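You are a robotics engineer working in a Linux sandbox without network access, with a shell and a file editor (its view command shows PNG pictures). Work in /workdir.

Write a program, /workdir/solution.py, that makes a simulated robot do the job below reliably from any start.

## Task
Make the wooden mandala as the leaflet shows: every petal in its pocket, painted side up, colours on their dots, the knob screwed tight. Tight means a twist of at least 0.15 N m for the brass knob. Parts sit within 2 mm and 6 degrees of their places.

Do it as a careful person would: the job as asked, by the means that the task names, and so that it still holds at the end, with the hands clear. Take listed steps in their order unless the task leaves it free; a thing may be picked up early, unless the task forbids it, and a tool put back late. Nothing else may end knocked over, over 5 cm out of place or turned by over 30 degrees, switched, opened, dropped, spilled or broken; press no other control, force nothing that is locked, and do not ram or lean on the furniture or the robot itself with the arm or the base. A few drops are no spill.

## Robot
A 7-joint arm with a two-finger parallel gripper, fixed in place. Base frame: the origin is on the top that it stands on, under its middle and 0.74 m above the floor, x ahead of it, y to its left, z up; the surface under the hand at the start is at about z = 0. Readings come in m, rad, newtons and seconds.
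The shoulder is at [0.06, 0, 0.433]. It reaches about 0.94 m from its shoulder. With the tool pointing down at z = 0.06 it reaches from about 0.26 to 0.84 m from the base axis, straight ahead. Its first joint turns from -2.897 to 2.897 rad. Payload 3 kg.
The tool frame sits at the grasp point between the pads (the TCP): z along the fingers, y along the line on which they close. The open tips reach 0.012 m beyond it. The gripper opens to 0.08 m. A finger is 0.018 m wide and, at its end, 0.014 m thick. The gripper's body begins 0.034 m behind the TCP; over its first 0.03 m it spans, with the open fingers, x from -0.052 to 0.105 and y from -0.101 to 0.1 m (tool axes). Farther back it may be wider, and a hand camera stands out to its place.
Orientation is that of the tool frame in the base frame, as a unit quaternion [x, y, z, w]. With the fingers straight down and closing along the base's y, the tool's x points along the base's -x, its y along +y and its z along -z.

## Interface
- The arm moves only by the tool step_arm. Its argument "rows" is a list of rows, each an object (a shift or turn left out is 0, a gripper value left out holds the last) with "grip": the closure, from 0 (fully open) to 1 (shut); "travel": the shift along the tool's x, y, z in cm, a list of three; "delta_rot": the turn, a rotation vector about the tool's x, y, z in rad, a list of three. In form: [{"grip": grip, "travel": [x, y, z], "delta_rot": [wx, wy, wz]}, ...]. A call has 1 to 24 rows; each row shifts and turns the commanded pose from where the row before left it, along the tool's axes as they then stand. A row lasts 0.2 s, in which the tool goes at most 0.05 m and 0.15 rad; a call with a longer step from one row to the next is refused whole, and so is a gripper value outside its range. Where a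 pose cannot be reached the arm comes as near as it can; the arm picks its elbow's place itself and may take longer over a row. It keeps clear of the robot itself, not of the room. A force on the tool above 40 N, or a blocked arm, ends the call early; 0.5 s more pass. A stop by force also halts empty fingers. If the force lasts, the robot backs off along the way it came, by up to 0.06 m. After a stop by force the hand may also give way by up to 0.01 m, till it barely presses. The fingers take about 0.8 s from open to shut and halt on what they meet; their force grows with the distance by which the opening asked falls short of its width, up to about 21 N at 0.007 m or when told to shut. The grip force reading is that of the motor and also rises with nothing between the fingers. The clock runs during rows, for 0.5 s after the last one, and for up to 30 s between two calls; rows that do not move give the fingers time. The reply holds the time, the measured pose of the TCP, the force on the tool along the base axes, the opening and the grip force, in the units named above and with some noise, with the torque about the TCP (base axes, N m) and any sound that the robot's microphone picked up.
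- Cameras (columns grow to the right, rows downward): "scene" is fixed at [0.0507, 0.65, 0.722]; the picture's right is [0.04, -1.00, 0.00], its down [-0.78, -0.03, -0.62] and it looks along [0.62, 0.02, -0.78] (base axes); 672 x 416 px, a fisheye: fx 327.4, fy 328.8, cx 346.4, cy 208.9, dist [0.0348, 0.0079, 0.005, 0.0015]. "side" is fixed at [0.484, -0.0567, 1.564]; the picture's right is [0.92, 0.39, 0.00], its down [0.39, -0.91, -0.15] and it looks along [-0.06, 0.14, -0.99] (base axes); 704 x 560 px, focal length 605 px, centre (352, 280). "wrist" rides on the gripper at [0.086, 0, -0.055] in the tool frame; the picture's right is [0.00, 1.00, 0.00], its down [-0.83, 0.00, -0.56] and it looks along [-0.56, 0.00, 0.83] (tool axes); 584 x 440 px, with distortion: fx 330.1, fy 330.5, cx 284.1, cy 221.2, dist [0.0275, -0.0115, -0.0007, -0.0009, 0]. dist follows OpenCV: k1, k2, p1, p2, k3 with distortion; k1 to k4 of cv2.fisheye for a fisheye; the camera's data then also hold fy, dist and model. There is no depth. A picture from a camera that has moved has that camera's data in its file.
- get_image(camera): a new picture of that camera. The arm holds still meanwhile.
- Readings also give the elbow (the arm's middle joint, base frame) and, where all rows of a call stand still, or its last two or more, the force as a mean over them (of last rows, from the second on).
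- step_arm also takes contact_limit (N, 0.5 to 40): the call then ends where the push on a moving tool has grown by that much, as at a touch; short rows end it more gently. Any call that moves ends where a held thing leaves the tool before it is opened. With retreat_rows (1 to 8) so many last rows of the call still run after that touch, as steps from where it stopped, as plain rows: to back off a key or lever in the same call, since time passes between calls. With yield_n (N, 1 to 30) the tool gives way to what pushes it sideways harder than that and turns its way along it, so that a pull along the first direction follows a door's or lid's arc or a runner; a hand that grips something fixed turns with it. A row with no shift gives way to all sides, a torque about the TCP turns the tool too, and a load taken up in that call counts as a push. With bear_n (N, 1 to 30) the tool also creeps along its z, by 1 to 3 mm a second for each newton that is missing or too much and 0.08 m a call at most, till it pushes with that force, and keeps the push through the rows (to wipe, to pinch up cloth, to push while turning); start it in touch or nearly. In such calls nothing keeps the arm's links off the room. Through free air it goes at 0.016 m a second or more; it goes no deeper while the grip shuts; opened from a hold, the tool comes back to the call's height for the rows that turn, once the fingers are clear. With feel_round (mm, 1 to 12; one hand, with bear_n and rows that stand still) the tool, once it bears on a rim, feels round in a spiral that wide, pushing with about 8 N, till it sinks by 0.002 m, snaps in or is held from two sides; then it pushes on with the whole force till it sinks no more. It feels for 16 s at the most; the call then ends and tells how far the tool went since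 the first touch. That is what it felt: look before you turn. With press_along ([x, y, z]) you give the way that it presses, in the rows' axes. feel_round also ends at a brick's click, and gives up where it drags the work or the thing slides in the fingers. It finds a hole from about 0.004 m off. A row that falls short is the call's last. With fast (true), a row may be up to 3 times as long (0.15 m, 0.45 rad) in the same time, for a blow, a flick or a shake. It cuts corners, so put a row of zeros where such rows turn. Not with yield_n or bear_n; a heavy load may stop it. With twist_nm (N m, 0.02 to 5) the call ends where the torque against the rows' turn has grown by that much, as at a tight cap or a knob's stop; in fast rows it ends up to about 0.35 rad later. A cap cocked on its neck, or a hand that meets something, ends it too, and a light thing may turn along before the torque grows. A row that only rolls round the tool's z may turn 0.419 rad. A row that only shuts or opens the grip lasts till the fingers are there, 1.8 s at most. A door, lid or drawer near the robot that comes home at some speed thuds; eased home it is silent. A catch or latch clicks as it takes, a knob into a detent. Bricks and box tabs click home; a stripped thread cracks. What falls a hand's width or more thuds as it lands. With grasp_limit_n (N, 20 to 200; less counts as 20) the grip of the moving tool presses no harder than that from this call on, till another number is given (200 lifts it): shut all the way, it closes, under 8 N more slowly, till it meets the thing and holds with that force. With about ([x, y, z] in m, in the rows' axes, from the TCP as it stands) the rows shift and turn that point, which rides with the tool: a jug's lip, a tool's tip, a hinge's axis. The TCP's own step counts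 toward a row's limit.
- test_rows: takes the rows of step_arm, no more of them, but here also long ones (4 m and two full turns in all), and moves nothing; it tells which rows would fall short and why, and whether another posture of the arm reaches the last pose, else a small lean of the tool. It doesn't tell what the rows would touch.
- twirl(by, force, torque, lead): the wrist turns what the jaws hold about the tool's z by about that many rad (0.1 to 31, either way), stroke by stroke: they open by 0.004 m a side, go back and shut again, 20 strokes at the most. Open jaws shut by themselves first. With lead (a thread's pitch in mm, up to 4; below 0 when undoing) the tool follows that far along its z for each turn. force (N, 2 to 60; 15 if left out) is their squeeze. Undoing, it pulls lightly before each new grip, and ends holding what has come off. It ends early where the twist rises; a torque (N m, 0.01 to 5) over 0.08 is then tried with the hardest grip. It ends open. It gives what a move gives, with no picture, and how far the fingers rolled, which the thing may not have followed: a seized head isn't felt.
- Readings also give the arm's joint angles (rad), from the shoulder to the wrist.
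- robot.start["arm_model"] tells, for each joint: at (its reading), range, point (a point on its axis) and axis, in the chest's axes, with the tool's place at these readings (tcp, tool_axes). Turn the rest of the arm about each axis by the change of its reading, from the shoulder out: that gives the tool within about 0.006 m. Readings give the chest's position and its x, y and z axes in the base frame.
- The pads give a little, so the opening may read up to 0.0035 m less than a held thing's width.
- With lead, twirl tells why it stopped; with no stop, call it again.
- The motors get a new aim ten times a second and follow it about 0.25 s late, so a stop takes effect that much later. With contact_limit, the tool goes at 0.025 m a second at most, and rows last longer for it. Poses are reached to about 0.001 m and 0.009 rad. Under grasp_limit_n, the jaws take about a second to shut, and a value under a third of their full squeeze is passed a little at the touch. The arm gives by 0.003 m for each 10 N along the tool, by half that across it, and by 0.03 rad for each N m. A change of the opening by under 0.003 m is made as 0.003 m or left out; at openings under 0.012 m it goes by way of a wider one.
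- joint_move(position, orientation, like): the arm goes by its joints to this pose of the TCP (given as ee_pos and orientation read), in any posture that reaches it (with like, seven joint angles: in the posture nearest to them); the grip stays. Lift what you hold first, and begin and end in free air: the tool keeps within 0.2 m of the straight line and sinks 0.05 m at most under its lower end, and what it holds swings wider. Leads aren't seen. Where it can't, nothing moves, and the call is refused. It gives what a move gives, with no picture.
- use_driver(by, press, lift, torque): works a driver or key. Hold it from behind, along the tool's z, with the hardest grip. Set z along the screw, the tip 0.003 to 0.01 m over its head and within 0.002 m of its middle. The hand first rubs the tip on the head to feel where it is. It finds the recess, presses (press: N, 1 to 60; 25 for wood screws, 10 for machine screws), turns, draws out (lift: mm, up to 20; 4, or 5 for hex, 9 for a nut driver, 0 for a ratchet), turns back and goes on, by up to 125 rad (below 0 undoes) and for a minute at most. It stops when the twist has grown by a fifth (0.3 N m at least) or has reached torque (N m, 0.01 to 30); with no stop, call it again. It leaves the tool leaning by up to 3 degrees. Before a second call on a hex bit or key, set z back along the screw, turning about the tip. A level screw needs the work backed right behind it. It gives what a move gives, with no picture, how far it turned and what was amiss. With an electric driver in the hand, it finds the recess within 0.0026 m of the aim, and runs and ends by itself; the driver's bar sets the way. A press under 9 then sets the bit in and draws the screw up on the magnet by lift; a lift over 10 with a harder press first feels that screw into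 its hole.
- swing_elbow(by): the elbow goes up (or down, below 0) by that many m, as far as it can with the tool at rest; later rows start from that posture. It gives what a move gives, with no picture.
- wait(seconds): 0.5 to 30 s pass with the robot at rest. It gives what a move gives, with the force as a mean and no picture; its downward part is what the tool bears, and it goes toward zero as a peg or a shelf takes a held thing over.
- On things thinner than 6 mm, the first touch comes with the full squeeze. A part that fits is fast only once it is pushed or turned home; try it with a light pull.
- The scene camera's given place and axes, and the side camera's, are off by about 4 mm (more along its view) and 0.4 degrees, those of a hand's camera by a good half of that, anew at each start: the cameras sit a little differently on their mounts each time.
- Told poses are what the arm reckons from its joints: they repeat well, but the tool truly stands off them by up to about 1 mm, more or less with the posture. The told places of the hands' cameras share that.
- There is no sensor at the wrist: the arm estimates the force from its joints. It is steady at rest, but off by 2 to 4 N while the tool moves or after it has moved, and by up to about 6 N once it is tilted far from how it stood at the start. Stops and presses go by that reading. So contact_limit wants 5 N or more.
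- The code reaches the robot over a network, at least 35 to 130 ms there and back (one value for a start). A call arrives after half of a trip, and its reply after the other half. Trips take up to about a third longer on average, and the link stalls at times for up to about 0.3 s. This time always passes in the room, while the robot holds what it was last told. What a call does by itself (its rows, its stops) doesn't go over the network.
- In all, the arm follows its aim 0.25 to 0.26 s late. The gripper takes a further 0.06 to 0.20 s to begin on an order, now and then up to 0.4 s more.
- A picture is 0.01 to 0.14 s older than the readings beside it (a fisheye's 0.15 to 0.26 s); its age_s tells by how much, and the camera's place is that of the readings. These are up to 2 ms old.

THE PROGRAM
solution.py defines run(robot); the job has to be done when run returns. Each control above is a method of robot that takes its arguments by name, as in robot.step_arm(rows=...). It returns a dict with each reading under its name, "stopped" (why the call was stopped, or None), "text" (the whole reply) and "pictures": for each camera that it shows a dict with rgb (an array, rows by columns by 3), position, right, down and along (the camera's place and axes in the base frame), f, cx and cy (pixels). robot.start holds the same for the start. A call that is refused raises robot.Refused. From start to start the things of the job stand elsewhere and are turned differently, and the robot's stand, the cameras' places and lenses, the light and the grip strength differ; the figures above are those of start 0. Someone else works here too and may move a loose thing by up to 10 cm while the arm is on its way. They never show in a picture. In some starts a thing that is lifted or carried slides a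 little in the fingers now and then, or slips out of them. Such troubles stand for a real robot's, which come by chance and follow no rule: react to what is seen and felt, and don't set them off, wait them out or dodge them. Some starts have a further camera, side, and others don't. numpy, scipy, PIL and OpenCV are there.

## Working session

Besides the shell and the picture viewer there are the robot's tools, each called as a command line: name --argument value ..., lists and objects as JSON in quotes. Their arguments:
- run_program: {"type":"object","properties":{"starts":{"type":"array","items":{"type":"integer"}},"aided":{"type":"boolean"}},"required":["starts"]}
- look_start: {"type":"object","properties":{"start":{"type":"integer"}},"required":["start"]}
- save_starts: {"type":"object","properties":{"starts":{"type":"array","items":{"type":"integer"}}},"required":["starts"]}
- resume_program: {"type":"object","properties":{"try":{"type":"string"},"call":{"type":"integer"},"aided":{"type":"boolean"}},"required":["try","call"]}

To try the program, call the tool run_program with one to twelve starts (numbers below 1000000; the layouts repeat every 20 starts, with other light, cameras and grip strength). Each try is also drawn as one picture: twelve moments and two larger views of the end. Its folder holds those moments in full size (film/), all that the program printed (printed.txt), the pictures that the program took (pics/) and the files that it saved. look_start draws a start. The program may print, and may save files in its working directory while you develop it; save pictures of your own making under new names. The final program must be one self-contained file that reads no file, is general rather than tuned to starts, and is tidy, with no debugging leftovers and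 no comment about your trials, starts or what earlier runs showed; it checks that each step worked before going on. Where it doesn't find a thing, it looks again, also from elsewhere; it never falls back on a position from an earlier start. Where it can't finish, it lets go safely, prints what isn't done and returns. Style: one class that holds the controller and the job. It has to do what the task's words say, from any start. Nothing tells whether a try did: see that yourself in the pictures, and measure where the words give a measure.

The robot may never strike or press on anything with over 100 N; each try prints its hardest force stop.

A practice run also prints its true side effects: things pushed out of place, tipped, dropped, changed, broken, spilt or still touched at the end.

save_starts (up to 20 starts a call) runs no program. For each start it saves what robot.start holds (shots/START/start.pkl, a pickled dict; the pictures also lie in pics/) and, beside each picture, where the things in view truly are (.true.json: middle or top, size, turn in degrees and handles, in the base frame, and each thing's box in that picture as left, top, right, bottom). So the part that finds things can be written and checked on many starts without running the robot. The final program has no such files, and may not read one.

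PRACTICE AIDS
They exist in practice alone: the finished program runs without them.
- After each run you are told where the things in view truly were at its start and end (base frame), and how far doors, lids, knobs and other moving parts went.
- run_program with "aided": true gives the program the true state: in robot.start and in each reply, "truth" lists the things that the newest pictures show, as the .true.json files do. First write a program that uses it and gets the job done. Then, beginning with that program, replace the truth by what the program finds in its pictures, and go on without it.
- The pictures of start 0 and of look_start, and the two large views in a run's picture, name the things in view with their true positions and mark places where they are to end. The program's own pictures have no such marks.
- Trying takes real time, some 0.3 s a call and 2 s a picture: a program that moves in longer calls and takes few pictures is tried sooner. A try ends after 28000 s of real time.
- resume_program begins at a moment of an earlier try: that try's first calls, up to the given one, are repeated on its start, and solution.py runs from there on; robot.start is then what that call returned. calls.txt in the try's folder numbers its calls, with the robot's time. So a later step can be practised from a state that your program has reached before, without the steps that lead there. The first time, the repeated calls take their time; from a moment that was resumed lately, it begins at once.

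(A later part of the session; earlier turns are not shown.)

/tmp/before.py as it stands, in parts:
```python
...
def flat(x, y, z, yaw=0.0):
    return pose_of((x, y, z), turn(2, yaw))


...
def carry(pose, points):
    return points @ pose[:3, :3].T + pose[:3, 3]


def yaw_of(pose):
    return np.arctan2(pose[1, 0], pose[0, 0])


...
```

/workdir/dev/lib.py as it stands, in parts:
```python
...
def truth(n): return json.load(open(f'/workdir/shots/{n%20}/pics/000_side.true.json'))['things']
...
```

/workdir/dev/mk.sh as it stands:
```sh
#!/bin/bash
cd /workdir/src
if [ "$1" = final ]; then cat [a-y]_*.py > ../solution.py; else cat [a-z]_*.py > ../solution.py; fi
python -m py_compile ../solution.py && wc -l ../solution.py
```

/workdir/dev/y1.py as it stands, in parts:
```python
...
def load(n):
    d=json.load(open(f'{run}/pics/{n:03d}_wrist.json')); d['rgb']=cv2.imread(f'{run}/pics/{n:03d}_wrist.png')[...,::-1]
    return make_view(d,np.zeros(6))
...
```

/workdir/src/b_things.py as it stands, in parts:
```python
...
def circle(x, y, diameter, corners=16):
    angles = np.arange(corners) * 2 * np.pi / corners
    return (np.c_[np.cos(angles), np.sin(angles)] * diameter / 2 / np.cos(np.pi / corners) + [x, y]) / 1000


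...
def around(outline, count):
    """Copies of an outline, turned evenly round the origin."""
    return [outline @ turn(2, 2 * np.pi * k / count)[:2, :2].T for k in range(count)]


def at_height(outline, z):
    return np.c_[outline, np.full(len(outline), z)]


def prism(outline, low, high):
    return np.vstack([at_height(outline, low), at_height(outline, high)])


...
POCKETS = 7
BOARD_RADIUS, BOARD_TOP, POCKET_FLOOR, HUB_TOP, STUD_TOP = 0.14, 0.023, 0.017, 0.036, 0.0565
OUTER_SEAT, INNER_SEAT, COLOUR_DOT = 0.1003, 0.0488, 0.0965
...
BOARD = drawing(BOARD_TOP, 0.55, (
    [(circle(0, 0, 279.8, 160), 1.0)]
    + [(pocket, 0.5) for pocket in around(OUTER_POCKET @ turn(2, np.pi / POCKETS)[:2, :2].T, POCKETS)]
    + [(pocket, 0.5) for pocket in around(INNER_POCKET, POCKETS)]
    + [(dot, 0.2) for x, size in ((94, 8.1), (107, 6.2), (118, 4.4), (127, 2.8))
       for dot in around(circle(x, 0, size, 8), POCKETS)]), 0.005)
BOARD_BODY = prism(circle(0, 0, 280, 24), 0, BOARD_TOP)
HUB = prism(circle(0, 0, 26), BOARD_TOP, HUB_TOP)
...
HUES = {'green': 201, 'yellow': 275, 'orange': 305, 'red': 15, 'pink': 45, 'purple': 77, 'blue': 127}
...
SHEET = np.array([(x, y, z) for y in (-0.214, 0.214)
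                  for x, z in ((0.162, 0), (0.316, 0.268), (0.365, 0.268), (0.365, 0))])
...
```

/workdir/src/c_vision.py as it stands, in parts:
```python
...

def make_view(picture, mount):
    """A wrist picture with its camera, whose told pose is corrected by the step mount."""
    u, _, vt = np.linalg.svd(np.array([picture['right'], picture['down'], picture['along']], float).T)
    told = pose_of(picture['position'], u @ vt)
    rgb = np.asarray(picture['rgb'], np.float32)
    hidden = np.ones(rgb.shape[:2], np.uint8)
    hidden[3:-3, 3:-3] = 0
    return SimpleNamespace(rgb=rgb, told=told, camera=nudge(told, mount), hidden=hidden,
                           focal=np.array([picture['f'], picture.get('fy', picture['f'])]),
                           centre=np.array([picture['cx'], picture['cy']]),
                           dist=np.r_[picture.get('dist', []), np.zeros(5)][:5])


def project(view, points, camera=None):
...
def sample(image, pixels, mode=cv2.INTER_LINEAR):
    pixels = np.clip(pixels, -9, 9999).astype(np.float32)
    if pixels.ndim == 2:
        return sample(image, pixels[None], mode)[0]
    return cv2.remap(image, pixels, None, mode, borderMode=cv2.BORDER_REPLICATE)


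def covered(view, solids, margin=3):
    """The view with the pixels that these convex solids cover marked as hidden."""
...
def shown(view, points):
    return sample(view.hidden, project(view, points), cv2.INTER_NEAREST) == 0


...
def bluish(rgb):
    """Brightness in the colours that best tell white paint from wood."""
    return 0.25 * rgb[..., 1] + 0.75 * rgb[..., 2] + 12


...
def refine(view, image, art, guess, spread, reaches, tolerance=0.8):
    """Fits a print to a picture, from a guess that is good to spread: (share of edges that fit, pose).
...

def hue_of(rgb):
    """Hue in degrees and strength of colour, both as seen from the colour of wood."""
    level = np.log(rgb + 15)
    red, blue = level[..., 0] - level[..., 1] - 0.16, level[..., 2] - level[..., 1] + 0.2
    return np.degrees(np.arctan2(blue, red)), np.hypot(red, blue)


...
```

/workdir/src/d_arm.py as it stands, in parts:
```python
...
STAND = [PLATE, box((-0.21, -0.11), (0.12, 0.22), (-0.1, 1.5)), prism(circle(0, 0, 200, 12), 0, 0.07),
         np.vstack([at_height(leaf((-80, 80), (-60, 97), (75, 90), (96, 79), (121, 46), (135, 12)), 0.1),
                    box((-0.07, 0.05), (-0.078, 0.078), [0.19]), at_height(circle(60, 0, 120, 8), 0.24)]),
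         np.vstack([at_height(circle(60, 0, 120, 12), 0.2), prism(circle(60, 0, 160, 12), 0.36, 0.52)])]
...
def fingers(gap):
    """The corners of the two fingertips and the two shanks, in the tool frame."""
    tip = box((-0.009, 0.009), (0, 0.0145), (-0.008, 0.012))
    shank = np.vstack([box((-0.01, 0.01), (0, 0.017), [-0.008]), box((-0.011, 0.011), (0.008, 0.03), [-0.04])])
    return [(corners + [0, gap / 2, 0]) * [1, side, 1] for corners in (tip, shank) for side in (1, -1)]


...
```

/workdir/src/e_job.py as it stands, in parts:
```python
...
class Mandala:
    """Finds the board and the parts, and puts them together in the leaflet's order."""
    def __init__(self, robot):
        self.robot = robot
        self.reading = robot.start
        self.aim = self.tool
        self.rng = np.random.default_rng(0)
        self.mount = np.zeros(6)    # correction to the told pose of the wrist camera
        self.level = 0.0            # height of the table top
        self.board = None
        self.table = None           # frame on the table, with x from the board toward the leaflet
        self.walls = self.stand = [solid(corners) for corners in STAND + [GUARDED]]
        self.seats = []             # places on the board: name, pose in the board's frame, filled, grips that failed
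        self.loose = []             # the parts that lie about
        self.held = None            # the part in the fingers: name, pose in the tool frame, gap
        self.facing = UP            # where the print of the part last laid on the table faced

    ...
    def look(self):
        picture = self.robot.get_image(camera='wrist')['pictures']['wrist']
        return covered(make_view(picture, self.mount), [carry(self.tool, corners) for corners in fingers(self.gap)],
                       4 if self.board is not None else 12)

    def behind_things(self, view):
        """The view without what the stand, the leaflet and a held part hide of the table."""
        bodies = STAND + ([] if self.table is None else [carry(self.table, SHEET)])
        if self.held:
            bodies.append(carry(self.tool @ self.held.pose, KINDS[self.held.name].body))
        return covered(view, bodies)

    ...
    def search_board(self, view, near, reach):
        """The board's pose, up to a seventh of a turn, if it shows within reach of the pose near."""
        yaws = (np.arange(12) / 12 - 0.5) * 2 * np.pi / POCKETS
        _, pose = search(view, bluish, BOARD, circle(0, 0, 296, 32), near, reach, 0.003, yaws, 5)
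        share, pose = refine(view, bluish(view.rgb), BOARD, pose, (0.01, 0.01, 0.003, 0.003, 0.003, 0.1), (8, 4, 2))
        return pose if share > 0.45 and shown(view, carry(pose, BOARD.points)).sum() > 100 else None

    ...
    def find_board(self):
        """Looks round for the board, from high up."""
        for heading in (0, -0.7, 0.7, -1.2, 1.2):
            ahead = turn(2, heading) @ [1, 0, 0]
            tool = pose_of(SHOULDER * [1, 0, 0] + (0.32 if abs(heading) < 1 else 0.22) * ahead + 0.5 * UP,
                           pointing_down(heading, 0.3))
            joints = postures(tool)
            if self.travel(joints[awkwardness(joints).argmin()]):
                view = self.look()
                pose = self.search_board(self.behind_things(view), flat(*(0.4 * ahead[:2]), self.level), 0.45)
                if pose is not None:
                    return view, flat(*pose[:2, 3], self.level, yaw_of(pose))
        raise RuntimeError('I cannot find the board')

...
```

```bash
cd /workdir/dev; export OMP_NUM_THREADS=1 OPENBLAS_NUM_THREADS=1; cat > c1.py <<'E'
from lib import *
import os
LAY=pickle.load(open('layouts.pkl','rb')); NAME=lambda t:t['name'].split()[0 if 'petal' in t['name'] else 1]
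def pics(run,lo=1,count=14):
    fs=sorted((int(os.path.basename(p).split('_')[0]),p) for p in glob.glob(f'{run}/pics/*_wrist.png'))
    out=[]
    for k,p in [f for f in fs if f[0]>=lo][:count]:
        d=json.load(open(p[:-4]+'.json')); d['rgb']=cv2.imread(p)[...,::-1].copy(); d['k']=k; out.append(d)
    return out
def allruns():
    R={}
    for r in sorted(glob.glob('/workdir/runs/*_start*')):
        if len(glob.glob(r+'/pics/*_wrist.png'))>14 and int(os.path.basename(r)[:3])>=20 and 'resum' not in open(r+'/calls.txt').read()[:300]: R[int(r.split('start')[1])]=r
    return R
WH=at_height(np.vstack([circle(0,0,270,56)]),BOARD_TOP)
if __name__=='__main__':
    data={}
    for n,r in allruns().items():
        B,L=LAY[n%20]; board=flat(*B[:2,3],0,yaw_of(L)-np.pi/7); W=[];P={};D={};wood=[]
        for d in pics(r):
            v=make_view(d,np.zeros(6)); v.hidden[330:]=1; v=covered(v,STAND+[carry(L,SHEET)])
            pts=carry(board,WH); s=shown(v,pts)&((pts-v.camera[:3,3])@v.camera[:3,2]>0.1)
            if s.mean()>0.6 and np.linalg.norm(v.camera[:3,3]-board[:3,3])<0.36:
                share,pose=refine(v,bluish(v.rgb),BOARD,board,(0.01,0.01,0.003,0.003,0.003,0.1),(10,4,2))
                if share>0.5:
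                    pts=carry(pose,WH); W.append(np.median(sample(v.rgb,project(v,pts[s])),axis=0))
                    patch=at_height(np.vstack([circle(1000*COLOUR_DOT,0,size,8) for size in (4,9)]),0.02)
                    for k,c in enumerate('red pink purple blue green yellow orange'.split()):
                        q=carry(pose@flat(0,0,0,(2*k+1)*np.pi/7),patch)
                        if shown(v,q).all(): D.setdefault(c,[]).append(np.median(sample(v.rgb,project(v,q)),axis=0))
            for t in truth(n):
                c=NAME(t) if 'petal' in t['name'] or 'knob' in t['name'] else None
                if c in HUES or c=='knob':
                    q=at_height(np.vstack([circle(0,0,s_,8) for s_ in (6,14)]),0.016)+np.r_[t['centre'][:2],0]
                    if shown(v,q).all() and ((q-v.camera[:3,3])@v.camera[:3,2]>0.1).all() and np.linalg.norm(q[0]-v.camera[:3,3])<0.6:
                        P.setdefault(c,[]).append(np.median(sample(v.rgb,project(v,q)),axis=0))
        data[n]=(np.array(W),P,D)
    pickle.dump(data,open('colours.pkl','wb'))
    for n,(W,P,D) in data.items():
        if not len(W): print(n,'none'); continue
        l=np.log(W); ch=np.c_[l[:,0]-l[:,1],l[:,2]-l[:,1]]
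        print(n,len(W),np.median(W,0).round(),np.median(ch,0).round(3),ch.std(0).round(3),' '.join(f'{c[:4]}{np.median(hue_of(np.array(P[c]))[0]%360 if c!="red" else hue_of(np.array(P[c]))[0]):.0f}' for c in list(HUES)+['knob'] if c in P))
E
time python c1.py
```

```text
60 4 [207. 191. 159.] [ 0.078 -0.177] [0.003 0.003] gree205 yell279 oran307 red10 pink45 purp71 blue126 knob279
66 5 [152. 141. 132.] [ 0.074 -0.067] [0.011 0.013] gree202 yell278 oran303 red14 pink42 purp73 blue125 knob280
75 6 [196. 189. 183.] [ 0.044 -0.033] [0.011 0.006] gree200 yell274 oran307 red15 pink48 purp75 blue127 knob278
102 5 [196. 179. 155.] [ 0.086 -0.142] [0.005 0.004] gree206 yell274 oran308 red11 pink42 purp71 blue126 knob281
105 5 [205. 198. 193.] [ 0.04  -0.025] [0.008 0.005] gree201 yell272 oran310 red15 pink45 purp77 blue123 knob278
111 6 [177. 171. 174.] [0.035 0.016] [0.005 0.01 ] gree199 yell272 oran311 red18 pink47 purp75 blue125 knob279
113 5 [217. 205. 189.] [ 0.05 -0.08] [0.005 0.009] gree200 yell277 oran305 red16 pink45 purp76 blue127 knob276
114 5 [161. 156. 156.] [0.027 0.006] [0.001 0.003] gree197 yell272 oran309 red18 pink49 purp76 blue124 knob279
115 6 [188. 165. 144.] [ 0.131 -0.139] [0.006 0.023] gree207 yell275 oran305 red9 pink37 blue128 knob281
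116 6 [193. 182. 168.] [ 0.057 -0.082] [0.006 0.015] gree203 yell276 oran306 red21 pink42 purp74 blue127 knob278
117 5 [171. 169. 163.] [ 0.008 -0.032] [0.01  0.007] gree199 yell270 oran303 red18 pink50 purp77 blue126 knob275
118 5 [198. 199. 199.] [-0.003 -0.006] [0.002 0.006] gree199 yell271 oran305 red17 pink49 purp77 blue126 knob276
119 5 [191. 185. 171.] [ 0.03 -0.08] [0.013 0.009] gree203 yell277 oran312 red13 pink48 purp73 blue125 knob278
122 5 [202. 198. 190.] [ 0.011 -0.043] [0.008 0.005] gree199 yell273 oran310 red18 pink54 purp77 blue125 knob276
125 5 [202. 210. 219.] [-0.041  0.041] [0.002 0.002] gree197 yell268 oran313 red19 pink52 purp82 blue123 knob273
126 5 [191. 183. 166.] [ 0.039 -0.099] [0.014 0.012] gree203 yell273 oran302 red12 pink43 purp74 blue127 knob276
127 6 [195. 173. 153.] [ 0.118 -0.12 ] [0.015 0.016] gree206 yell280 oran307 red13 pink44 purp71 blue127 knob280
128 5 [192. 189. 180.] [ 0.016 -0.048] [0.007 0.004] gree202 yell276 oran303 red13 pink44 purp75 blue126 knob277
131 5 [190. 184. 172.] [ 0.029 -0.066] [0.005 0.014] gree202 yell273 oran301 red15 pink45 purp75 blue126 knob276
132 5 [148. 139. 130.] [ 0.064 -0.071] [0.005 0.012] gree203 yell276 oran301 red13 pink42 purp73 blue125 knob279
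133 3 [185. 181. 167.] [ 0.025 -0.075] [0.005 0.002] gree201 yell276 oran303 red15 pink44 purp76 blue127 knob277
134 5 [214. 204. 193.] [ 0.045 -0.059] [0.004 0.005] gree203 yell276 oran310 red68 pink45 purp74 blue124 knob279
136 6 [185. 174. 163.] [ 0.064 -0.063] [0.004 0.01 ] gree202 yell277 oran304 red19 pink43 purp74 blue123 knob278
137 5 [185. 177. 158.] [ 0.049 -0.11 ] [0.01 0.01] gree203 yell272 oran303 red13 pink42 purp74 blue125 knob277
138 5 [178. 173. 165.] [ 0.03 -0.05] [0.004 0.007] gree201 yell272 oran307 red15 pink46 purp77 blue124 knob278
139 5 [196. 192. 180.] [ 0.024 -0.062] [0.006 0.007] gree201 yell276 oran313 red14 pink51 purp76 blue126 knob277
200 4 [225. 213. 189.] [ 0.053 -0.117] [0.01  0.006] gree205 yell277 oran304 red11 pink43 purp73 blue126 knob279
201 5 [133. 127. 119.] [ 0.047 -0.064] [0.003 0.007] gree203 yell271 oran303 red14 pink43 purp74 blue127 knob277
203 1 [218. 213. 206.] [ 0.027 -0.031] [0. 0.] gree201 yell276 oran313 red17 pink47 purp74 blue125 knob278
204 5 [206. 200. 185.] [ 0.029 -0.072] [0.007 0.006] gree202 yell272 oran309 red13 pink50 purp75 blue124 knob278
209 2 [206. 181. 159.] [ 0.132 -0.128] [0.016 0.007] gree208 yell275 oran310 red8 pink36 purp68 blue123 knob284
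210 5 [239. 229. 213.] [ 0.043 -0.079] [0.01  0.014] gree202 yell275 oran308 red13 pink43 purp72 blue127 knob279
220 4 [234. 217. 199.] [ 0.076 -0.089] [0.006 0.005] gree204 yell278 oran306 red12 pink45 purp71 blue125 knob280
221 5 [165. 157. 149.] [ 0.052 -0.054] [0.004 0.002] gree201 yell273 oran306 red15 pink44 purp74 blue125 knob278
223 3 [254. 248. 232.] [ 0.022 -0.068] [0.018 0.016] gree204 yell276 oran315 red12 pink44 purp71 blue125 knob279
224 5 [226. 214. 206.] [ 0.049 -0.038] [0.018 0.009] gree202 yell274 oran307 red14 pink47 purp73 blue121 knob282
229 3 [197. 192. 191.] [ 0.034 -0.002] [0.013 0.008] gree200 yell273 oran305 red14 pink47 purp74 blue124 knob285
230 5 [222. 222. 222.] [0.005 0.003] [0.006 0.01 ] gree198 yell276 oran310 red15 pink47 purp74 blue128 knob277
222 5 [254. 254. 254.] [-0.    -0.001] [0.001 0.001] gree202 yell271 oran308 red17 pink49 purp74 blue126 knob277
225 5 [171. 157. 130.] [ 0.086 -0.172] [0.004 0.013] gree206 yell272 oran308 red10 pink39 purp73 blue126 knob277
226 5 [184. 172. 159.] [ 0.066 -0.064] [0.024 0.009] gree203 yell273 oran306 red14 pink44 purp73 blue124 knob278
227 6 [188. 183. 167.] [ 0.029 -0.082] [0.005 0.011] gree202 yell273 red17 pink50 purp75 blue129 knob276
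228 5 [176. 175. 170.] [ 0.003 -0.028] [0.002 0.002] gree200 yell275 oran303 red13 pink48 purp77 blue126 knob273
231 6 [136. 135. 132.] [ 0.018 -0.028] [0.009 0.013] gree201 yell276 oran309 red16 pink47 purp74 blue125 knob278
232 5 [121. 118. 109.] [ 0.024 -0.077] [0.008 0.007] gree201 yell275 oran299 red14 pink47 purp76 blue128 knob276
300 4 [214. 216. 213.] [-0.004 -0.014] [0.002 0.001] gree200 yell273 oran303 red17 pink51 purp77 blue125 knob276
302 5 [183. 168. 148.] [ 0.089 -0.137] [0.002 0.005] gree204 yell274 oran308 red12 pink47 purp72 blue123 knob282
305 5 [189. 182. 165.] [ 0.045 -0.095] [0.008 0.007] gree202 yell271 oran310 red13 pink43 purp76 blue124 knob277
306 5 [163. 156. 148.] [ 0.04  -0.057] [0.008 0.014] gree202 yell276 oran300 red13 pink43 purp74 blue126 knob277
307 6 [155. 152. 148.] [ 0.011 -0.021] [0.011 0.01 ] gree201 yell275 oran306 red21 pink50 purp76 blue129 knob278
308 5 [161. 156. 154.] [ 0.025 -0.008] [0.005 0.005] gree200 yell277 oran306 red13 pink47 purp77 blue125 knob277
311 4 [163. 165. 164.] [-0.013 -0.004] [0.016 0.018] gree199 yell270 oran308 red18 pink51 purp77 blue126 knob274
312 5 [157. 147. 136.] [ 0.067 -0.069] [0.008 0.007] gree202 yell276 oran301 red13 pink43 purp73 blue126 knob278
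313 5 [208. 206. 203.] [ 0.015 -0.013] [0.004 0.005] gree199 yell275 oran306 red18 pink47 purp76 blue126 knob277
316 6 [185. 176. 170.] [ 0.05  -0.037] [0.005 0.007] gree201 yell275 oran302 red18 pink44 purp74 blue124 knob278
318 5 [212. 192. 167.] [ 0.123 -0.136] [0.009 0.003] gree207 yell276 oran308 red10 pink36 purp69 blue121 knob282
322 5 [216. 210. 200.] [ 0.021 -0.043] [0.004 0.003] gree201 yell275 oran308 red15 pink50 purp74 blue125 knob278
501 5 [163. 156. 147.] [ 0.042 -0.058] [0.003 0.002] gree203 yell273 oran304 red13 pink43 purp74 blue125 knob276
502 5 [196. 175. 147.] [ 0.115 -0.165] [0.009 0.005] gree207 yell276 oran309 red9 pink41 purp69 blue124 knob282
503 1 [174. 158. 138.] [ 0.1   -0.134] [0. 0.] gree205 yell279 oran315 red11 pink43 purp70 blue124 knob286
504 5 [224. 208. 184.] [ 0.065 -0.148] [0.006 0.012] gree204 yell275 oran308 red11 pink45 purp73 blue123 knob279
509 4 [158. 151. 136.] [ 0.044 -0.101] [0.003 0.003] gree202 yell272 oran307 red12 pink42 purp74 blue126 knob278
510 5 [220. 212. 192.] [ 0.036 -0.066] [0.004 0.016] gree202 yell274 oran308 red13 pink43 purp73 blue127 knob277
514 5 [186. 168. 149.] [ 0.102 -0.125] [0.004 0.012] gree205 yell276 oran307 red20 pink43 purp72 blue123 knob280
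515 1 [200. 201. 206.] [-0.003  0.025] [0. 0.] gree112 oran163 purp160 knob272
517 5 [178. 178. 174.] [ 0.002 -0.025] [0.006 0.005] gree199 yell270 oran302 red18 pink52 purp78 blue126 knob275
519 5 [200. 197. 189.] [ 0.02  -0.044] [0.01  0.007] gree200 yell276 oran314 red14 pink50 purp75 blue125 knob277
520 4 [220. 217. 207.] [ 0.013 -0.053] [0.002 0.006] gree201 yell271 oran301 red15 pink49 purp75 blue125 knob277
521 7 [143. 137. 131.] [ 0.045 -0.042] [0.005 0.007] gree201 yell275 oran302 red16 pink45 purp74 blue126 knob277
526 5 [156. 141. 130.] [ 0.106 -0.082] [0.005 0.006] gree204 yell280 oran303 red13 pink40 purp71 blue122 knob282
527 6 [161. 150. 136.] [ 0.067 -0.095] [0.006 0.013] gree204 yell279 oran307 red15 pink47 purp73 blue127 knob278
531 3 [173. 164. 151.] [ 0.054 -0.076] [0.013 0.016] gree202 yell274 oran301 red15 pink45 purp75 blue125 knob278
532 5 [140. 138. 133.] [ 0.011 -0.034] [0.005 0.003] gree200 yell275 oran300 red16 pink47 purp77 blue126 knob275
536 6 [180. 172. 162.] [ 0.042 -0.062] [0.006 0.003] gree202 yell276 oran304 red17 pink44 purp74 blue125 knob277
538 5 [194. 182. 162.] [ 0.066 -0.113] [0.009 0.004] gree204 yell275 oran308 red14 pink42 purp74 blue125 knob278
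400 4 [210. 203. 185.] [ 0.037 -0.096] [0.008 0.004] gree204 yell277 oran303 red13 pink46 purp74 blue127 knob279
401 5 [173. 162. 150.] [ 0.064 -0.075] [0.003 0.003] gree204 yell275 oran304 red12 pink41 purp73 blue126 knob278
402 5 [215. 208. 210.] [0.033 0.009] [0.006 0.005] gree202 yell273 oran314 red19 pink50 purp75 blue124 knob285
403 1 [225. 212. 197.] [ 0.055 -0.077] [0. 0.] gree203 yell278 oran315 red13 pink46 purp72 blue125 knob279
404 5 [190. 193. 192.] [-0.016 -0.004] [0.009 0.005] gree199 yell273 oran308 red18 pink53 purp78 blue124 knob276
405 5 [189. 175. 160.] [ 0.079 -0.091] [0.006 0.005] gree203 yell273 oran312 red12 pink42 purp74 blue124 knob280
409 3 [218. 208. 195.] [ 0.047 -0.072] [0.003 0.004] gree203 yell272 oran306 red12 pink44 purp74 blue125 knob277
410 5 [183. 179. 169.] [ 0.028 -0.075] [0.012 0.01 ] gree202 yell277 oran307 red13 pink45 purp74 blue127 knob277
414 5 [236. 215. 190.] [ 0.093 -0.124] [0.004 0.016] gree205 yell277 oran310 red54 pink40 purp71 blue123 knob282
415 6 [191. 171. 149.] [ 0.109 -0.139] [0.011 0.029] gree205 yell276 oran308 red11 pink42 purp72 blue127 knob280
417 5 [198. 194. 189.] [ 0.019 -0.026] [0.004 0.005] gree200 yell274 oran305 red16 pink45 purp75 blue124 knob277
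419 5 [192. 184. 176.] [ 0.044 -0.039] [0.006 0.006] gree201 yell278 oran314 red14 pink47 purp73 blue125 knob279
603 2 [211. 203. 184.] [ 0.039 -0.096] [0.001 0.006] gree204 yell277 oran310 red13 pink41 purp73 blue127 knob278
606 5 [143. 130. 122.] [ 0.091 -0.061] [0.003 0.006] gree203 yell279 oran303 red13 pink43 purp73 blue123 knob280
615 7 [186. 181. 169.] [ 0.026 -0.07 ] [0.003 0.012] gree201 yell273 oran305 red14 pink49 purp76 blue130 knob276
617 6 [205. 190. 178.] [ 0.081 -0.075] [0.008 0.01 ] gree201 yell277 oran304 red13 pink42 purp72 blue124 knob279
609 3 [162. 156. 154.] [ 0.024 -0.024] [0.008 0.008] gree198 yell270 oran304 red15 pink50 purp76 blue126 knob275
406 5 [144. 140. 134.] [ 0.032 -0.045] [0.006 0.016] gree201 yell276 oran299 red15 pink45 purp75 blue124 knob276
407 6 [180. 174. 171.] [ 0.024 -0.009] [0.013 0.015] gree200 yell272 red19 pink49 purp75 blue127 knob277
408 5 [160. 187. 200.] [-0.161  0.065] [0.003 0.001] gree193 yell264 oran296 red23 pink64 purp87 blue130 knob256
411 4 [157. 151. 148.] [ 0.037 -0.02 ] [0.011 0.012] gree201 yell276 oran311 red17 pink48 purp75 blue125 knob278
412 5 [160. 145. 132.] [ 0.095 -0.095] [0.007 0.014] gree205 yell276 oran304 red11 pink38 purp71 blue126 knob280
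413 5 [215. 204. 185.] [ 0.052 -0.11 ] [0.007 0.006] gree203 yell276 oran304 red13 pink42 purp74 blue127 knob278
416 6 [147. 139. 133.] [ 0.061 -0.042] [0.006 0.005] gree201 yell278 oran311 red20 pink45 purp74 blue124 knob278
418 5 [219. 210. 202.] [ 0.039 -0.042] [0.006 0.006] gree202 yell276 oran310 red14 pink44 purp74 blue124 knob277
421 5 [153. 143. 137.] [ 0.07  -0.045] [0.001 0.004] gree202 yell274 oran305 red15 pink44 purp73 blue123 knob279
422 5 [204. 196. 183.] [ 0.038 -0.075] [0.01  0.006] gree203 yell276 oran308 red15 pink48 purp74 blue125 knob279
430 5 [193. 184. 170.] [ 0.051 -0.083] [0.009 0.007] gree202 yell279 oran306 red13 pink43 purp73 blue127 knob279
435 6 [189. 183. 169.] [ 0.029 -0.077] [0.004 0.014] gree202 yell273 oran305 red13 pink48 purp76 blue129 knob276
real	0m45.575s
user	0m42.857s
sys	0m0.939s
```

```bash
cd /workdir/dev; export OMP_NUM_THREADS=1 OPENBLAS_NUM_THREADS=1; cat > c2.py <<'E'
from lib import *
data=pickle.load(open('colours.pkl','rb'))
names=list(HUES)
def chroma(c,o=0): l=np.log(np.asarray(c)+o); return np.stack([l[...,0]-l[...,1],l[...,2]-l[...,1]],-1)
data={n:d for n,d in data.items() if len(d[0])>=2 and len(d[2])==7}
refW=np.median([np.median(chroma(W),0) for W,P,D in data.values()],0); print('white',refW)
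dm=lambda D:np.mean([np.median(chroma(D[c],15),0) for c in names],0)
refD=np.median([dm(D) for W,P,D in data.values()],0); print('dots',refD)
print('408',np.median(chroma(data[408][0]),0)-refW,dm(data[408][2])-refD,'222',np.median(chroma(data[222][0]),0)-refW,dm(data[222][2])-refD)
for mode in ('none','white','dots'):
    H={c:[] for c in names+['knob']}; Hd={c:[] for c in names}; o={}
    for n,(W,P,D) in data.items():
        e={'none':np.zeros(2),'white':np.median(chroma(W),0)-refW,'dots':(dm(D)-refD)*1.2}[mode]
        g=np.exp(-np.array([e[0],0,e[1]]))
        for c in P:
            h,s=hue_of(np.array(P[c])*g); k=HUES.get(c,275); d=(h-k+180)%360-180
            H[c]+=list(d[s>0.45]); 
            if n==408: o[c]=np.round(d)
        for c in D: Hd[c]+=list((hue_of(np.array(D[c])*g)[0]-HUES[c]+180)%360-180)
    print(mode)
    for c in H: print('  ',c,len(H[c]),np.percentile(H[c],[0,1,5,50,95,99,100]).round(),'408',o.get(c),'dot',np.percentile(Hd[c],[0,5,50,95,100]).round() if c in Hd else '')
E
python c2.py
```

```text
white [ 0.0411 -0.0649]
dots [ 0.2912 -0.2367]
408 [-0.2021  0.1304] [-0.1799  0.1248] 222 [-0.0411  0.0634] [-0.029  -0.0147]
none
   green 489 [-14.  -8.  -4.   1.   6.   7.   7.] 408 [ -8. -14. -14.  -8.  -7.] dot [-9. -2.  2.  6.  8.]
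   yellow 184 [-13.  -7.  -5.   0.   4.   5.   6.] 408 [ -9. -13.] dot [-10.  -4.  -2.   2.   5.]
   orange 229 [-15. -10.  -6.   1.  10.  13.  17.] 408 [ -0. -13. -15. -11.  -4.  -7.] dot [-14.  -9.  -7.  -3.   1.]
   red 219 [-7. -6. -5. -1.  5. 10. 16.] 408 [8.] dot [-9. -7. -4. -1.  7.]
   pink 232 [-10.  -9.  -5.  -0.   7.   9.  19.] 408 [19.] dot [-12.  -8.  -2.   5.  19.]
   purple 287 [-9. -9. -7. -3.  1.  8. 12.] 408 [10. 10. 12.  7.] dot [-12.  -9.  -6.  -2.   7.]
   blue 204 [-11.  -7.  -5.  -1.   2.   3.   4.] 408 [3. 2. 2. 3.] dot [-3. -1.  1.  3.  6.]
   knob 261 [-21.  -7.  -0.   3.   7.   8.  10.] 408 [-11. -21. -19.] dot 
white
   green 489 [-5. -4. -3.  1.  3.  5.  5.] 408 [ 0. -4. -3.  0. -0.] dot [-1.  0.  2.  3.  6.]
   yellow 184 [-5. -5. -4.  1.  3.  4.  4.] 408 [2. 3.] dot [-6. -4. -2.  2.  5.]
   orange 232 [-8. -7. -5.  0. 10. 12. 13.] 408 [ 9. -3. -4. -1.  8.  3.] dot [-11.  -9.  -7.  -3.   2.]
   red 219 [-5. -4. -3. -1.  3. 10. 18.] 408 [-1.] dot [-8. -6. -4. -3. -1.]
   pink 232 [-6. -4. -3. -0.  5.  8.  9.] 408 [-3.] dot [-8. -6. -1.  2.  4.]
   purple 287 [-8. -7. -5. -3. -0.  0.  1.] 408 [-2. -1. -0. -3.] dot [-10.  -7.  -5.  -4.  -2.]
   blue 204 [-10.  -6.  -4.  -1.   2.   3.   3.] 408 [ 1. -1.  0.  1.] dot [-3. -1.  1.  3.  5.]
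   knob 262 [-6. -1.  0.  3.  5.  6.  8.] 408 [ 4. -0. -0.] dot 
dots
   green 489 [-5. -4. -2.  1.  3.  3.  5.] 408 [ 1. -2. -2.  1.  1.] dot [-0.  1.  2.  3.  5.]
   yellow 184 [-5. -4. -4.  1.  4.  4.  5.] 408 [2. 4.] dot [-7. -3. -2.  2.  2.]
   orange 232 [-7. -6. -5.  1. 10. 14. 15.] 408 [ 9. -2. -4. -1.  8.  3.] dot [-11.  -9.  -7.  -3.   1.]
   red 219 [-5. -4. -3. -1.  3. 10. 16.] 408 [-2.] dot [-7. -6. -4. -3. -2.]
   pink 232 [-5. -4. -3. -1.  5.  7.  7.] 408 [-5.] dot [-6. -4. -2.  1.  6.]
   purple 287 [-5. -5. -5. -3. -0.  1.  2.] 408 [-3. -2. -1. -4.] dot [-8. -7. -6. -4. -3.]
   blue 204 [-11.  -5.  -4.  -1.   2.   2.   3.] 408 [ 1. -1.  0.  1.] dot [-3. -1.  1.  3.  5.]
   knob 263 [-7. -0.  1.  3.  5.  6.  8.] 408 [5. 1. 1.] dot 
```

```bash
cd /workdir; python - <<'E'
import re
def sub(path,a,b):
    s=open(path).read(); assert s.count(a)==1,(path,a,s.count(a)); open(path,'w').write(s.replace(a,b))
sub('src/b_things.py',"""BOARD_BODY = prism(""","""BOARD_RIM = at_height(circle(0, 0, 270, 56), BOARD_TOP)
BOARD_WHITE = np.array([1.04, 1.0, 0.94])   # the colour of its paint, in a picture without a cast
BOARD_BODY = prism(""")
sub('src/c_vision.py',"""def make_view(picture, mount):
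    \"\"\"A wrist picture with its camera, whose told pose is corrected by the step mount.\"\"\"""",
"""def make_view(picture, mount, gains):
    \"\"\"A wrist picture, its colours scaled by gains, with its camera, whose told pose is nudged by mount.\"\"\"""")
sub('src/c_vision.py',"rgb = np.asarray(picture['rgb'], np.float32)\n","rgb = (np.asarray(picture['rgb']) * gains).astype(np.float32)\n")
sub('src/c_vision.py',"""def hue_of(rgb):""","""def white_balance(whites):
    \"\"\"The gains that take a colour cast out, from samples of the board's paint; overexposed ones are left out.\"\"\"
    whites = whites[whites.max(1) <= max(250, np.quantile(whites.max(1), 0.1))] + 1
    return BOARD_WHITE / np.median(whites / whites[:, 1:2], axis=0)


def hue_of(rgb):""")
sub('src/e_job.py',"""        self.level = 0.0            # height""","""        self.gains = np.ones(3)     # correction to its colours
        self.level = 0.0            # height""")
sub('src/e_job.py',"""        return covered(make_view(picture, self.mount), [carry(self.tool, corners) for corners in fingers(self.gap)],
                       4 if self.board is not None else 12)""","""        return covered(make_view(picture, self.mount, self.gains),
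                       [carry(self.tool, corners) for corners in fingers(self.gap)],
                       4 if self.board is not None else 12)""")
E
grep -n "uint8" src/c_vision.py; grep -n "pocket_hues" src/*.py
```

```text
9:    hidden = np.ones(rgb.shape[:2], np.uint8)
247:    painted_over = cv2.morphologyEx((seen & (strength > 0.34)).astype(np.uint8), cv2.MORPH_OPEN,
248:                                    np.ones((3, 3), np.uint8))
251:    dark = seen & (light < 0.55 * cv2.medianBlur(light.astype(np.uint8), 41))
252:    dark &= cv2.dilate(painted_over, np.ones((5, 5), np.uint8)) == 0
339:    mask = colour_mask(cv2.GaussianBlur(view.rgb, (0, 0), 0.8), seen, name).astype(np.uint8)
340:    _, labels = cv2.connectedComponents(cv2.morphologyEx(mask, cv2.MORPH_OPEN, np.ones((3, 3), np.uint8)))
346:    cut = cv2.dilate((~seen).astype(np.uint8), np.ones((5, 5), np.uint8))[patch]
src/e_job.py:312:    def pocket_hues(self, view, board):
src/e_job.py:326:                gaps = hue_gaps(self.pocket_hues(view, pose))
src/e_job.py:390:                shots.append((view, find_edges(clear, bluish(view.rgb), BOARD, pose, 2), self.pocket_hues(view, pose)))
```

save_starts --starts '[700,701,702,703,704,705,706,707,708,709,710,711,712,713,714,715,716,717,718,719]'

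```text
shots/700: start.pkl, pics/000_scene.true.json, pics/000_wrist.true.json, pics/000_side.true.json
shots/701: start.pkl, pics/000_scene.true.json, pics/000_wrist.true.json, pics/000_side.true.json
shots/702: start.pkl, pics/000_scene.true.json, pics/000_wrist.true.json, pics/000_side.true.json
shots/703: start.pkl, pics/000_scene.true.json, pics/000_wrist.true.json, pics/000_side.true.json
shots/704: start.pkl, pics/000_scene.true.json, pics/000_wrist.true.json, pics/000_side.true.json
shots/705: start.pkl, pics/000_scene.true.json, pics/000_wrist.true.json, pics/000_side.true.json
shots/706: start.pkl, pics/000_scene.true.json, pics/000_wrist.true.json, pics/000_side.true.json
shots/707: start.pkl, pics/000_scene.true.json, pics/000_wrist.true.json, pics/000_side.true.json
shots/708: start.pkl, pics/000_scene.true.json, pics/000_wrist.true.json, pics/000_side.true.json
shots/709: start.pkl, pics/000_scene.true.json, pics/000_wrist.true.json, pics/000_side.true.json
shots/710: start.pkl, pics/000_scene.true.json, pics/000_wrist.true.json, pics/000_side.true.json
shots/711: start.pkl, pics/000_scene.true.json, pics/000_wrist.true.json, pics/000_side.true.json
shots/712: start.pkl, pics/000_scene.true.json, pics/000_wrist.true.json, pics/000_side.true.json
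shots/713: start.pkl, pics/000_scene.true.json, pics/000_wrist.true.json, pics/000_side.true.json
shots/714: start.pkl, pics/000_scene.true.json, pics/000_wrist.true.json, pics/000_side.true.json
shots/715: start.pkl, pics/000_scene.true.json, pics/000_wrist.true.json, pics/000_side.true.json
shots/716: start.pkl, pics/000_scene.true.json, pics/000_wrist.true.json, pics/000_side.true.json
shots/717: start.pkl, pics/000_scene.true.json, pics/000_wrist.true.json, pics/000_side.true.json
shots/718: start.pkl, pics/000_scene.true.json, pics/000_wrist.true.json, pics/000_side.true.json
shots/719: start.pkl, pics/000_scene.true.json, pics/000_wrist.true.json, pics/000_side.true.json
```

```bash
cd /workdir; python - <<'E'
def sub(path,a,b):
    s=open(path).read(); assert s.count(a)==1,(path,a,s.count(a)); open(path,'w').write(s.replace(a,b))
sub('src/b_things.py',"""BOARD_RIM = at_height(circle(0, 0, 270, 56), BOARD_TOP)
BOARD_WHITE = np.array([1.04, 1.0, 0.94])   # the colour of its paint, in a picture without a cast
""","""BOARD_BLANKS = at_height(np.vstack([spot for y in (20, -20) for spot in around(circle(118, y, 10, 6), POCKETS)]),
                         BOARD_TOP)
BOARD_WHITE = np.array([1.04, 1.0, 0.94])   # the colour of these bare spots, in a picture without a cast
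""")
sub('src/c_vision.py',"rgb = (np.asarray(picture['rgb']) * gains).astype(np.float32)\n","rgb = np.minimum(picture['rgb'] * gains, 255).astype(np.float32)\n")
sub('src/c_vision.py',"""def white_balance(whites):
    \"\"\"The gains that take a colour cast out, from samples of the board's paint; overexposed ones are left out.\"\"\"
    whites = whites[whites.max(1) <= max(250, np.quantile(whites.max(1), 0.1))] + 1
""","""def white_balance(view, board):
    \"\"\"The gains that take the colour cast out of a picture of the board, by its paint where that is not too bright.\"\"\"
    blanks = carry(board, BOARD_BLANKS)
    whites = sample(view.rgb, project(view, blanks[shown(view, blanks)]))
    whites = whites[whites.max(1) <= max(250, np.quantile(whites.max(1), 0.15))] + 1
""")
sub('src/e_job.py',"""                view = self.look()
                pose = self.search_board(self.behind_things(view), flat(*(0.4 * ahead[:2]), self.level), 0.45)
                if pose is not None:
""","""                view = self.behind_things(self.look())
                pose = self.search_board(view, flat(*(0.4 * ahead[:2]), self.level), 0.45)
                if pose is not None:
                    self.gains = white_balance(view, pose)
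""")
sub('src/e_job.py',"""Looks round for the board, from high up.""","""Looks round for the board from high up, and balances the camera's colours on it.""")
E
cd dev; export OMP_NUM_THREADS=1 OPENBLAS_NUM_THREADS=1; cat > c3.py <<'E'
from c1 import *
data=pickle.load(open('colours.pkl','rb')); errs=[]; G={}
for n,r in allruns().items():
    B,L=LAY[n%20]; board=flat(*B[:2,3],0,yaw_of(L)-np.pi/7); W=data[n][0]
    if not len(W): continue
    ref=np.median(np.log(W/W[:,1:2]),0)
    for d in pics(r,1,3):
        v=make_view(d,np.zeros(6),np.ones(3)); v.hidden[330:]=1; v=covered(v,STAND)
        if shown(v,carry(board,BOARD.points)).sum()<100: continue
        p=Mandala.search_board(None,v,board,0.02)
        if p is None: continue
        g=white_balance(v,p); e=np.log(BOARD_WHITE/g)-ref; errs.append(e); G[n]=g
        if np.abs(e).max()>0.03 or n==408: print(n,d['k'],shown(v,carry(p,BOARD_BLANKS)).sum(),g.round(3),e.round(3),np.median(W,0))
        break
print(len(errs),np.mean(errs,0),np.std(errs,0))
H={}
for n,g in G.items():
    for c,P in data[n][1].items():
        h,s=hue_of(np.minimum(np.array(P)*g,255)); H.setdefault(c,[]).extend(((h-HUES.get(c,275)+180)%360-180)[s>0.45])
for c in H: print(c,len(H[c]),np.percentile(H[c],[0,1,5,50,95,99,100]).round())
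E
python c3.py; cat > c4.py <<'E'
import cv2,glob,numpy as np,sys,os
rows=[]
for p in sorted(glob.glob('/workdir/shots/*/pics/000_wrist.png'))+sorted(glob.glob('/workdir/runs/0[2-9]*/pics/000_wrist.png')):
    im=cv2.imread(p)[...,::-1].astype(float); n=int(p.split('/')[3].split('start')[-1])
    f=np.vstack([im[400:435,60:110].reshape(-1,3),im[400:435,470:520].reshape(-1,3)])
    g=im.mean(2); nz=np.median(np.abs(g-cv2.medianBlur(g.astype(np.float32),3)))
    hp=g-cv2.GaussianBlur(g,(0,0),1.5)
    gx=np.hypot(cv2.Sobel(g,6,1,0),cv2.Sobel(g,6,0,1)); gb=cv2.GaussianBlur(g,(0,0),2); gy=np.hypot(cv2.Sobel(gb,6,1,0),cv2.Sobel(gb,6,0,1))
    m=np.median(im,(0,1)); fm=np.median(f,0)
    rows.append((n,np.log(fm[0]/fm[1]),np.log(fm[2]/fm[1]),fm[1],m[1],np.median(np.abs(hp))*1.48,np.percentile(gx,99.8)/np.percentile(gy,99.8)))
R=np.array(sorted({r[0]:r for r in rows}.values())); np.set_printoptions(suppress=True,precision=2,linewidth=200); print(len(R))
for k,name in enumerate('r/g b/g finger median noise sharp'.split(),1):
    o=np.argsort(R[:,k]); print(name,'med %.2f'%np.median(R[:,k]),'low',[(int(R[i,0]),round(R[i,k],2)) for i in o[:4]],'high',[(int(R[i,0]),round(R[i,k],2)) for i in o[-4:]])
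E
python c4.py | sed 's/np.float64//g'
```

```text
127 3 84 [0.938 1.    1.111] [-0.015  0.    -0.046] [195.1655 172.894  153.1914]
137 4 84 [0.995 1.    1.008] [-0.005  0.     0.04 ] [185.3662 176.5381 157.7031]
223 3 84 [0.96  1.    1.045] [ 0.058  0.    -0.038] [253.5356 248.2329 231.9136]
222 4 84 [0.979 1.    1.006] [ 0.06   0.    -0.066] [254.2324 254.3438 253.877 ]
306 3 51 [1.002 1.    1.037] [-0.003  0.    -0.041] [162.5386 156.1338 147.5957]
406 3 48 [1.001 1.    1.039] [ 0.006  0.    -0.055] [144.3511 139.8604 133.9614]
408 3 84 [1.231 1.    0.88 ] [-0.008  0.     0.001] [160.2559 187.4492 200.0444]
104 [-0.0045  0.     -0.0035] [0.0122 0.     0.015 ]
green 501 [-6. -4. -3.  1.  3.  3.  5.]
purple 301 [-6. -6. -5. -3. -0.  0.  1.]
red 225 [-4. -4. -3. -0.  3. 10. 19.]
yellow 189 [-6. -5. -4.  1.  3.  4.  5.]
blue 207 [-11.  -6.  -5.  -2.   2.   2.   3.]
pink 236 [-5. -4. -4. -0.  6.  8. 10.]
orange 238 [-7. -6. -5.  1. 10. 13. 13.]
knob 265 [-5. -0.  1.  3.  5.  6.  8.]
144
r/g med 0.03 low [(408, (-0.17)), (125, (-0.04)), (8, (-0.04)), (517, (-0.03))] high [(2, (0.11)), (503, (0.11)), (504, (0.12)), (209, (0.12))]
b/g med -0.03 low [(719, (-0.18)), (200, (-0.18)), (710, (-0.12)), (60, (-0.12))] high [(125, (0.03)), (118, (0.03)), (8, (0.04)), (408, (0.07))]
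finger med 127.00 low [(410, (97.0)), (114, (98.0)), (231, (98.0)), (416, (99.0))] high [(520, (155.0)), (226, (163.0)), (19, (164.0)), (222, (177.0))]
median med 141.00 low [(416, (105.0)), (114, (107.0)), (231, (110.0)), (410, (111.0))] high [(18, (171.0)), (19, (172.0)), (515, (174.0)), (222, (212.0))]
noise med 1.91 low [(119, (0.84)), (7, (0.84)), (136, (0.92)), (705, (1.01))] high [(228, (3.37)), (221, (3.41)), (527, (3.51)), (703, (3.8))]
sharp med 2.57 low [(521, (1.85)), (412, (1.91)), (137, (1.96)), (305, (1.98))] high [(538, (3.33)), (502, (3.38)), (113, (3.46)), (118, (3.47))]
```

```bash
cd /workdir; dev/mk.sh final; awk 'length>120' solution.py; grep -v "joint_move$\|step_arm$\|get_image$" runs/048_start412/calls.txt | head -30
```

```text
1900 ../solution.py
593 958.2 s twirl
596 976.4 s twirl
```

save_starts --starts '[720,721,722,723,724,725,726,727,728,729,730,731,732,733,734,735,736,737,738,739]'

```text
shots/720: start.pkl, pics/000_scene.true.json, pics/000_wrist.true.json, pics/000_side.true.json
shots/721: start.pkl, pics/000_scene.true.json, pics/000_wrist.true.json, pics/000_side.true.json
shots/722: start.pkl, pics/000_scene.true.json, pics/000_wrist.true.json, pics/000_side.true.json
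shots/723: start.pkl, pics/000_scene.true.json, pics/000_wrist.true.json, pics/000_side.true.json
shots/724: start.pkl, pics/000_scene.true.json, pics/000_wrist.true.json, pics/000_side.true.json
shots/725: start.pkl, pics/000_scene.true.json, pics/000_wrist.true.json, pics/000_side.true.json
shots/726: start.pkl, pics/000_scene.true.json, pics/000_wrist.true.json, pics/000_side.true.json
shots/727: start.pkl, pics/000_scene.true.json, pics/000_wrist.true.json, pics/000_side.true.json
shots/728: start.pkl, pics/000_scene.true.json, pics/000_wrist.true.json, pics/000_side.true.json
shots/729: start.pkl, pics/000_scene.true.json, pics/000_wrist.true.json, pics/000_side.true.json
shots/730: start.pkl, pics/000_scene.true.json, pics/000_wrist.true.json, pics/000_side.true.json
shots/731: start.pkl, pics/000_scene.true.json, pics/000_wrist.true.json, pics/000_side.true.json
shots/732: start.pkl, pics/000_scene.true.json, pics/000_wrist.true.json, pics/000_side.true.json
shots/733: start.pkl, pics/000_scene.true.json, pics/000_wrist.true.json, pics/000_side.true.json
shots/734: start.pkl, pics/000_scene.true.json, pics/000_wrist.true.json, pics/000_side.true.json
shots/735: start.pkl, pics/000_scene.true.json, pics/000_wrist.true.json, pics/000_side.true.json
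shots/736: start.pkl, pics/000_scene.true.json, pics/000_wrist.true.json, pics/000_side.true.json
shots/737: start.pkl, pics/000_scene.true.json, pics/000_wrist.true.json, pics/000_side.true.json
shots/738: start.pkl, pics/000_scene.true.json, pics/000_wrist.true.json, pics/000_side.true.json
shots/739: start.pkl, pics/000_scene.true.json, pics/000_wrist.true.json, pics/000_side.true.json
```

save_starts --starts '[740,741,742,743,744,745,746,747,748,749,750,751,752,753,754,755,756,757,758,759]'

```text
shots/740: start.pkl, pics/000_scene.true.json, pics/000_wrist.true.json, pics/000_side.true.json
shots/741: start.pkl, pics/000_scene.true.json, pics/000_wrist.true.json, pics/000_side.true.json
shots/742: start.pkl, pics/000_scene.true.json, pics/000_wrist.true.json, pics/000_side.true.json
shots/743: start.pkl, pics/000_scene.true.json, pics/000_wrist.true.json, pics/000_side.true.json
shots/744: start.pkl, pics/000_scene.true.json, pics/000_wrist.true.json, pics/000_side.true.json
shots/745: start.pkl, pics/000_scene.true.json, pics/000_wrist.true.json, pics/000_side.true.json
shots/746: start.pkl, pics/000_scene.true.json, pics/000_wrist.true.json, pics/000_side.true.json
shots/747: start.pkl, pics/000_scene.true.json, pics/000_wrist.true.json, pics/000_side.true.json
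shots/748: start.pkl, pics/000_scene.true.json, pics/000_wrist.true.json, pics/000_side.true.json
shots/749: start.pkl, pics/000_scene.true.json, pics/000_wrist.true.json, pics/000_side.true.json
shots/750: start.pkl, pics/000_scene.true.json, pics/000_wrist.true.json, pics/000_side.true.json
shots/751: start.pkl, pics/000_scene.true.json, pics/000_wrist.true.json, pics/000_side.true.json
shots/752: start.pkl, pics/000_scene.true.json, pics/000_wrist.true.json, pics/000_side.true.json
shots/753: start.pkl, pics/000_scene.true.json, pics/000_wrist.true.json, pics/000_side.true.json
shots/754: start.pkl, pics/000_scene.true.json, pics/000_wrist.true.json, pics/000_side.true.json
shots/755: start.pkl, pics/000_scene.true.json, pics/000_wrist.true.json, pics/000_side.true.json
shots/756: start.pkl, pics/000_scene.true.json, pics/000_wrist.true.json, pics/000_side.true.json
shots/757: start.pkl, pics/000_scene.true.json, pics/000_wrist.true.json, pics/000_side.true.json
shots/758: start.pkl, pics/000_scene.true.json, pics/000_wrist.true.json, pics/000_side.true.json
shots/759: start.pkl, pics/000_scene.true.json, pics/000_wrist.true.json, pics/000_side.true.json
```

save_starts --starts '[760,761,762,763,764,765,766,767,768,769,770,771,772,773,774,775,776,777,778,779]'

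```text
shots/760: start.pkl, pics/000_scene.true.json, pics/000_wrist.true.json, pics/000_side.true.json
shots/761: start.pkl, pics/000_scene.true.json, pics/000_wrist.true.json, pics/000_side.true.json
shots/762: start.pkl, pics/000_scene.true.json, pics/000_wrist.true.json, pics/000_side.true.json
shots/763: start.pkl, pics/000_scene.true.json, pics/000_wrist.true.json, pics/000_side.true.json
shots/764: start.pkl, pics/000_scene.true.json, pics/000_wrist.true.json, pics/000_side.true.json
shots/765: start.pkl, pics/000_scene.true.json, pics/000_wrist.true.json, pics/000_side.true.json
shots/766: start.pkl, pics/000_scene.true.json, pics/000_wrist.true.json, pics/000_side.true.json
shots/767: start.pkl, pics/000_scene.true.json, pics/000_wrist.true.json, pics/000_side.true.json
shots/768: start.pkl, pics/000_scene.true.json, pics/000_wrist.true.json, pics/000_side.true.json
shots/769: start.pkl, pics/000_scene.true.json, pics/000_wrist.true.json, pics/000_side.true.json
shots/770: start.pkl, pics/000_scene.true.json, pics/000_wrist.true.json, pics/000_side.true.json
shots/771: start.pkl, pics/000_scene.true.json, pics/000_wrist.true.json, pics/000_side.true.json
shots/772: start.pkl, pics/000_scene.true.json, pics/000_wrist.true.json, pics/000_side.true.json
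shots/773: start.pkl, pics/000_scene.true.json, pics/000_wrist.true.json, pics/000_side.true.json
shots/774: start.pkl, pics/000_scene.true.json, pics/000_wrist.true.json, pics/000_side.true.json
shots/775: start.pkl, pics/000_scene.true.json, pics/000_wrist.true.json, pics/000_side.true.json
shots/776: start.pkl, pics/000_scene.true.json, pics/000_wrist.true.json, pics/000_side.true.json
shots/777: start.pkl, pics/000_scene.true.json, pics/000_wrist.true.json, pics/000_side.true.json
shots/778: start.pkl, pics/000_scene.true.json, pics/000_wrist.true.json, pics/000_side.true.json
shots/779: start.pkl, pics/000_scene.true.json, pics/000_wrist.true.json, pics/000_side.true.json
```

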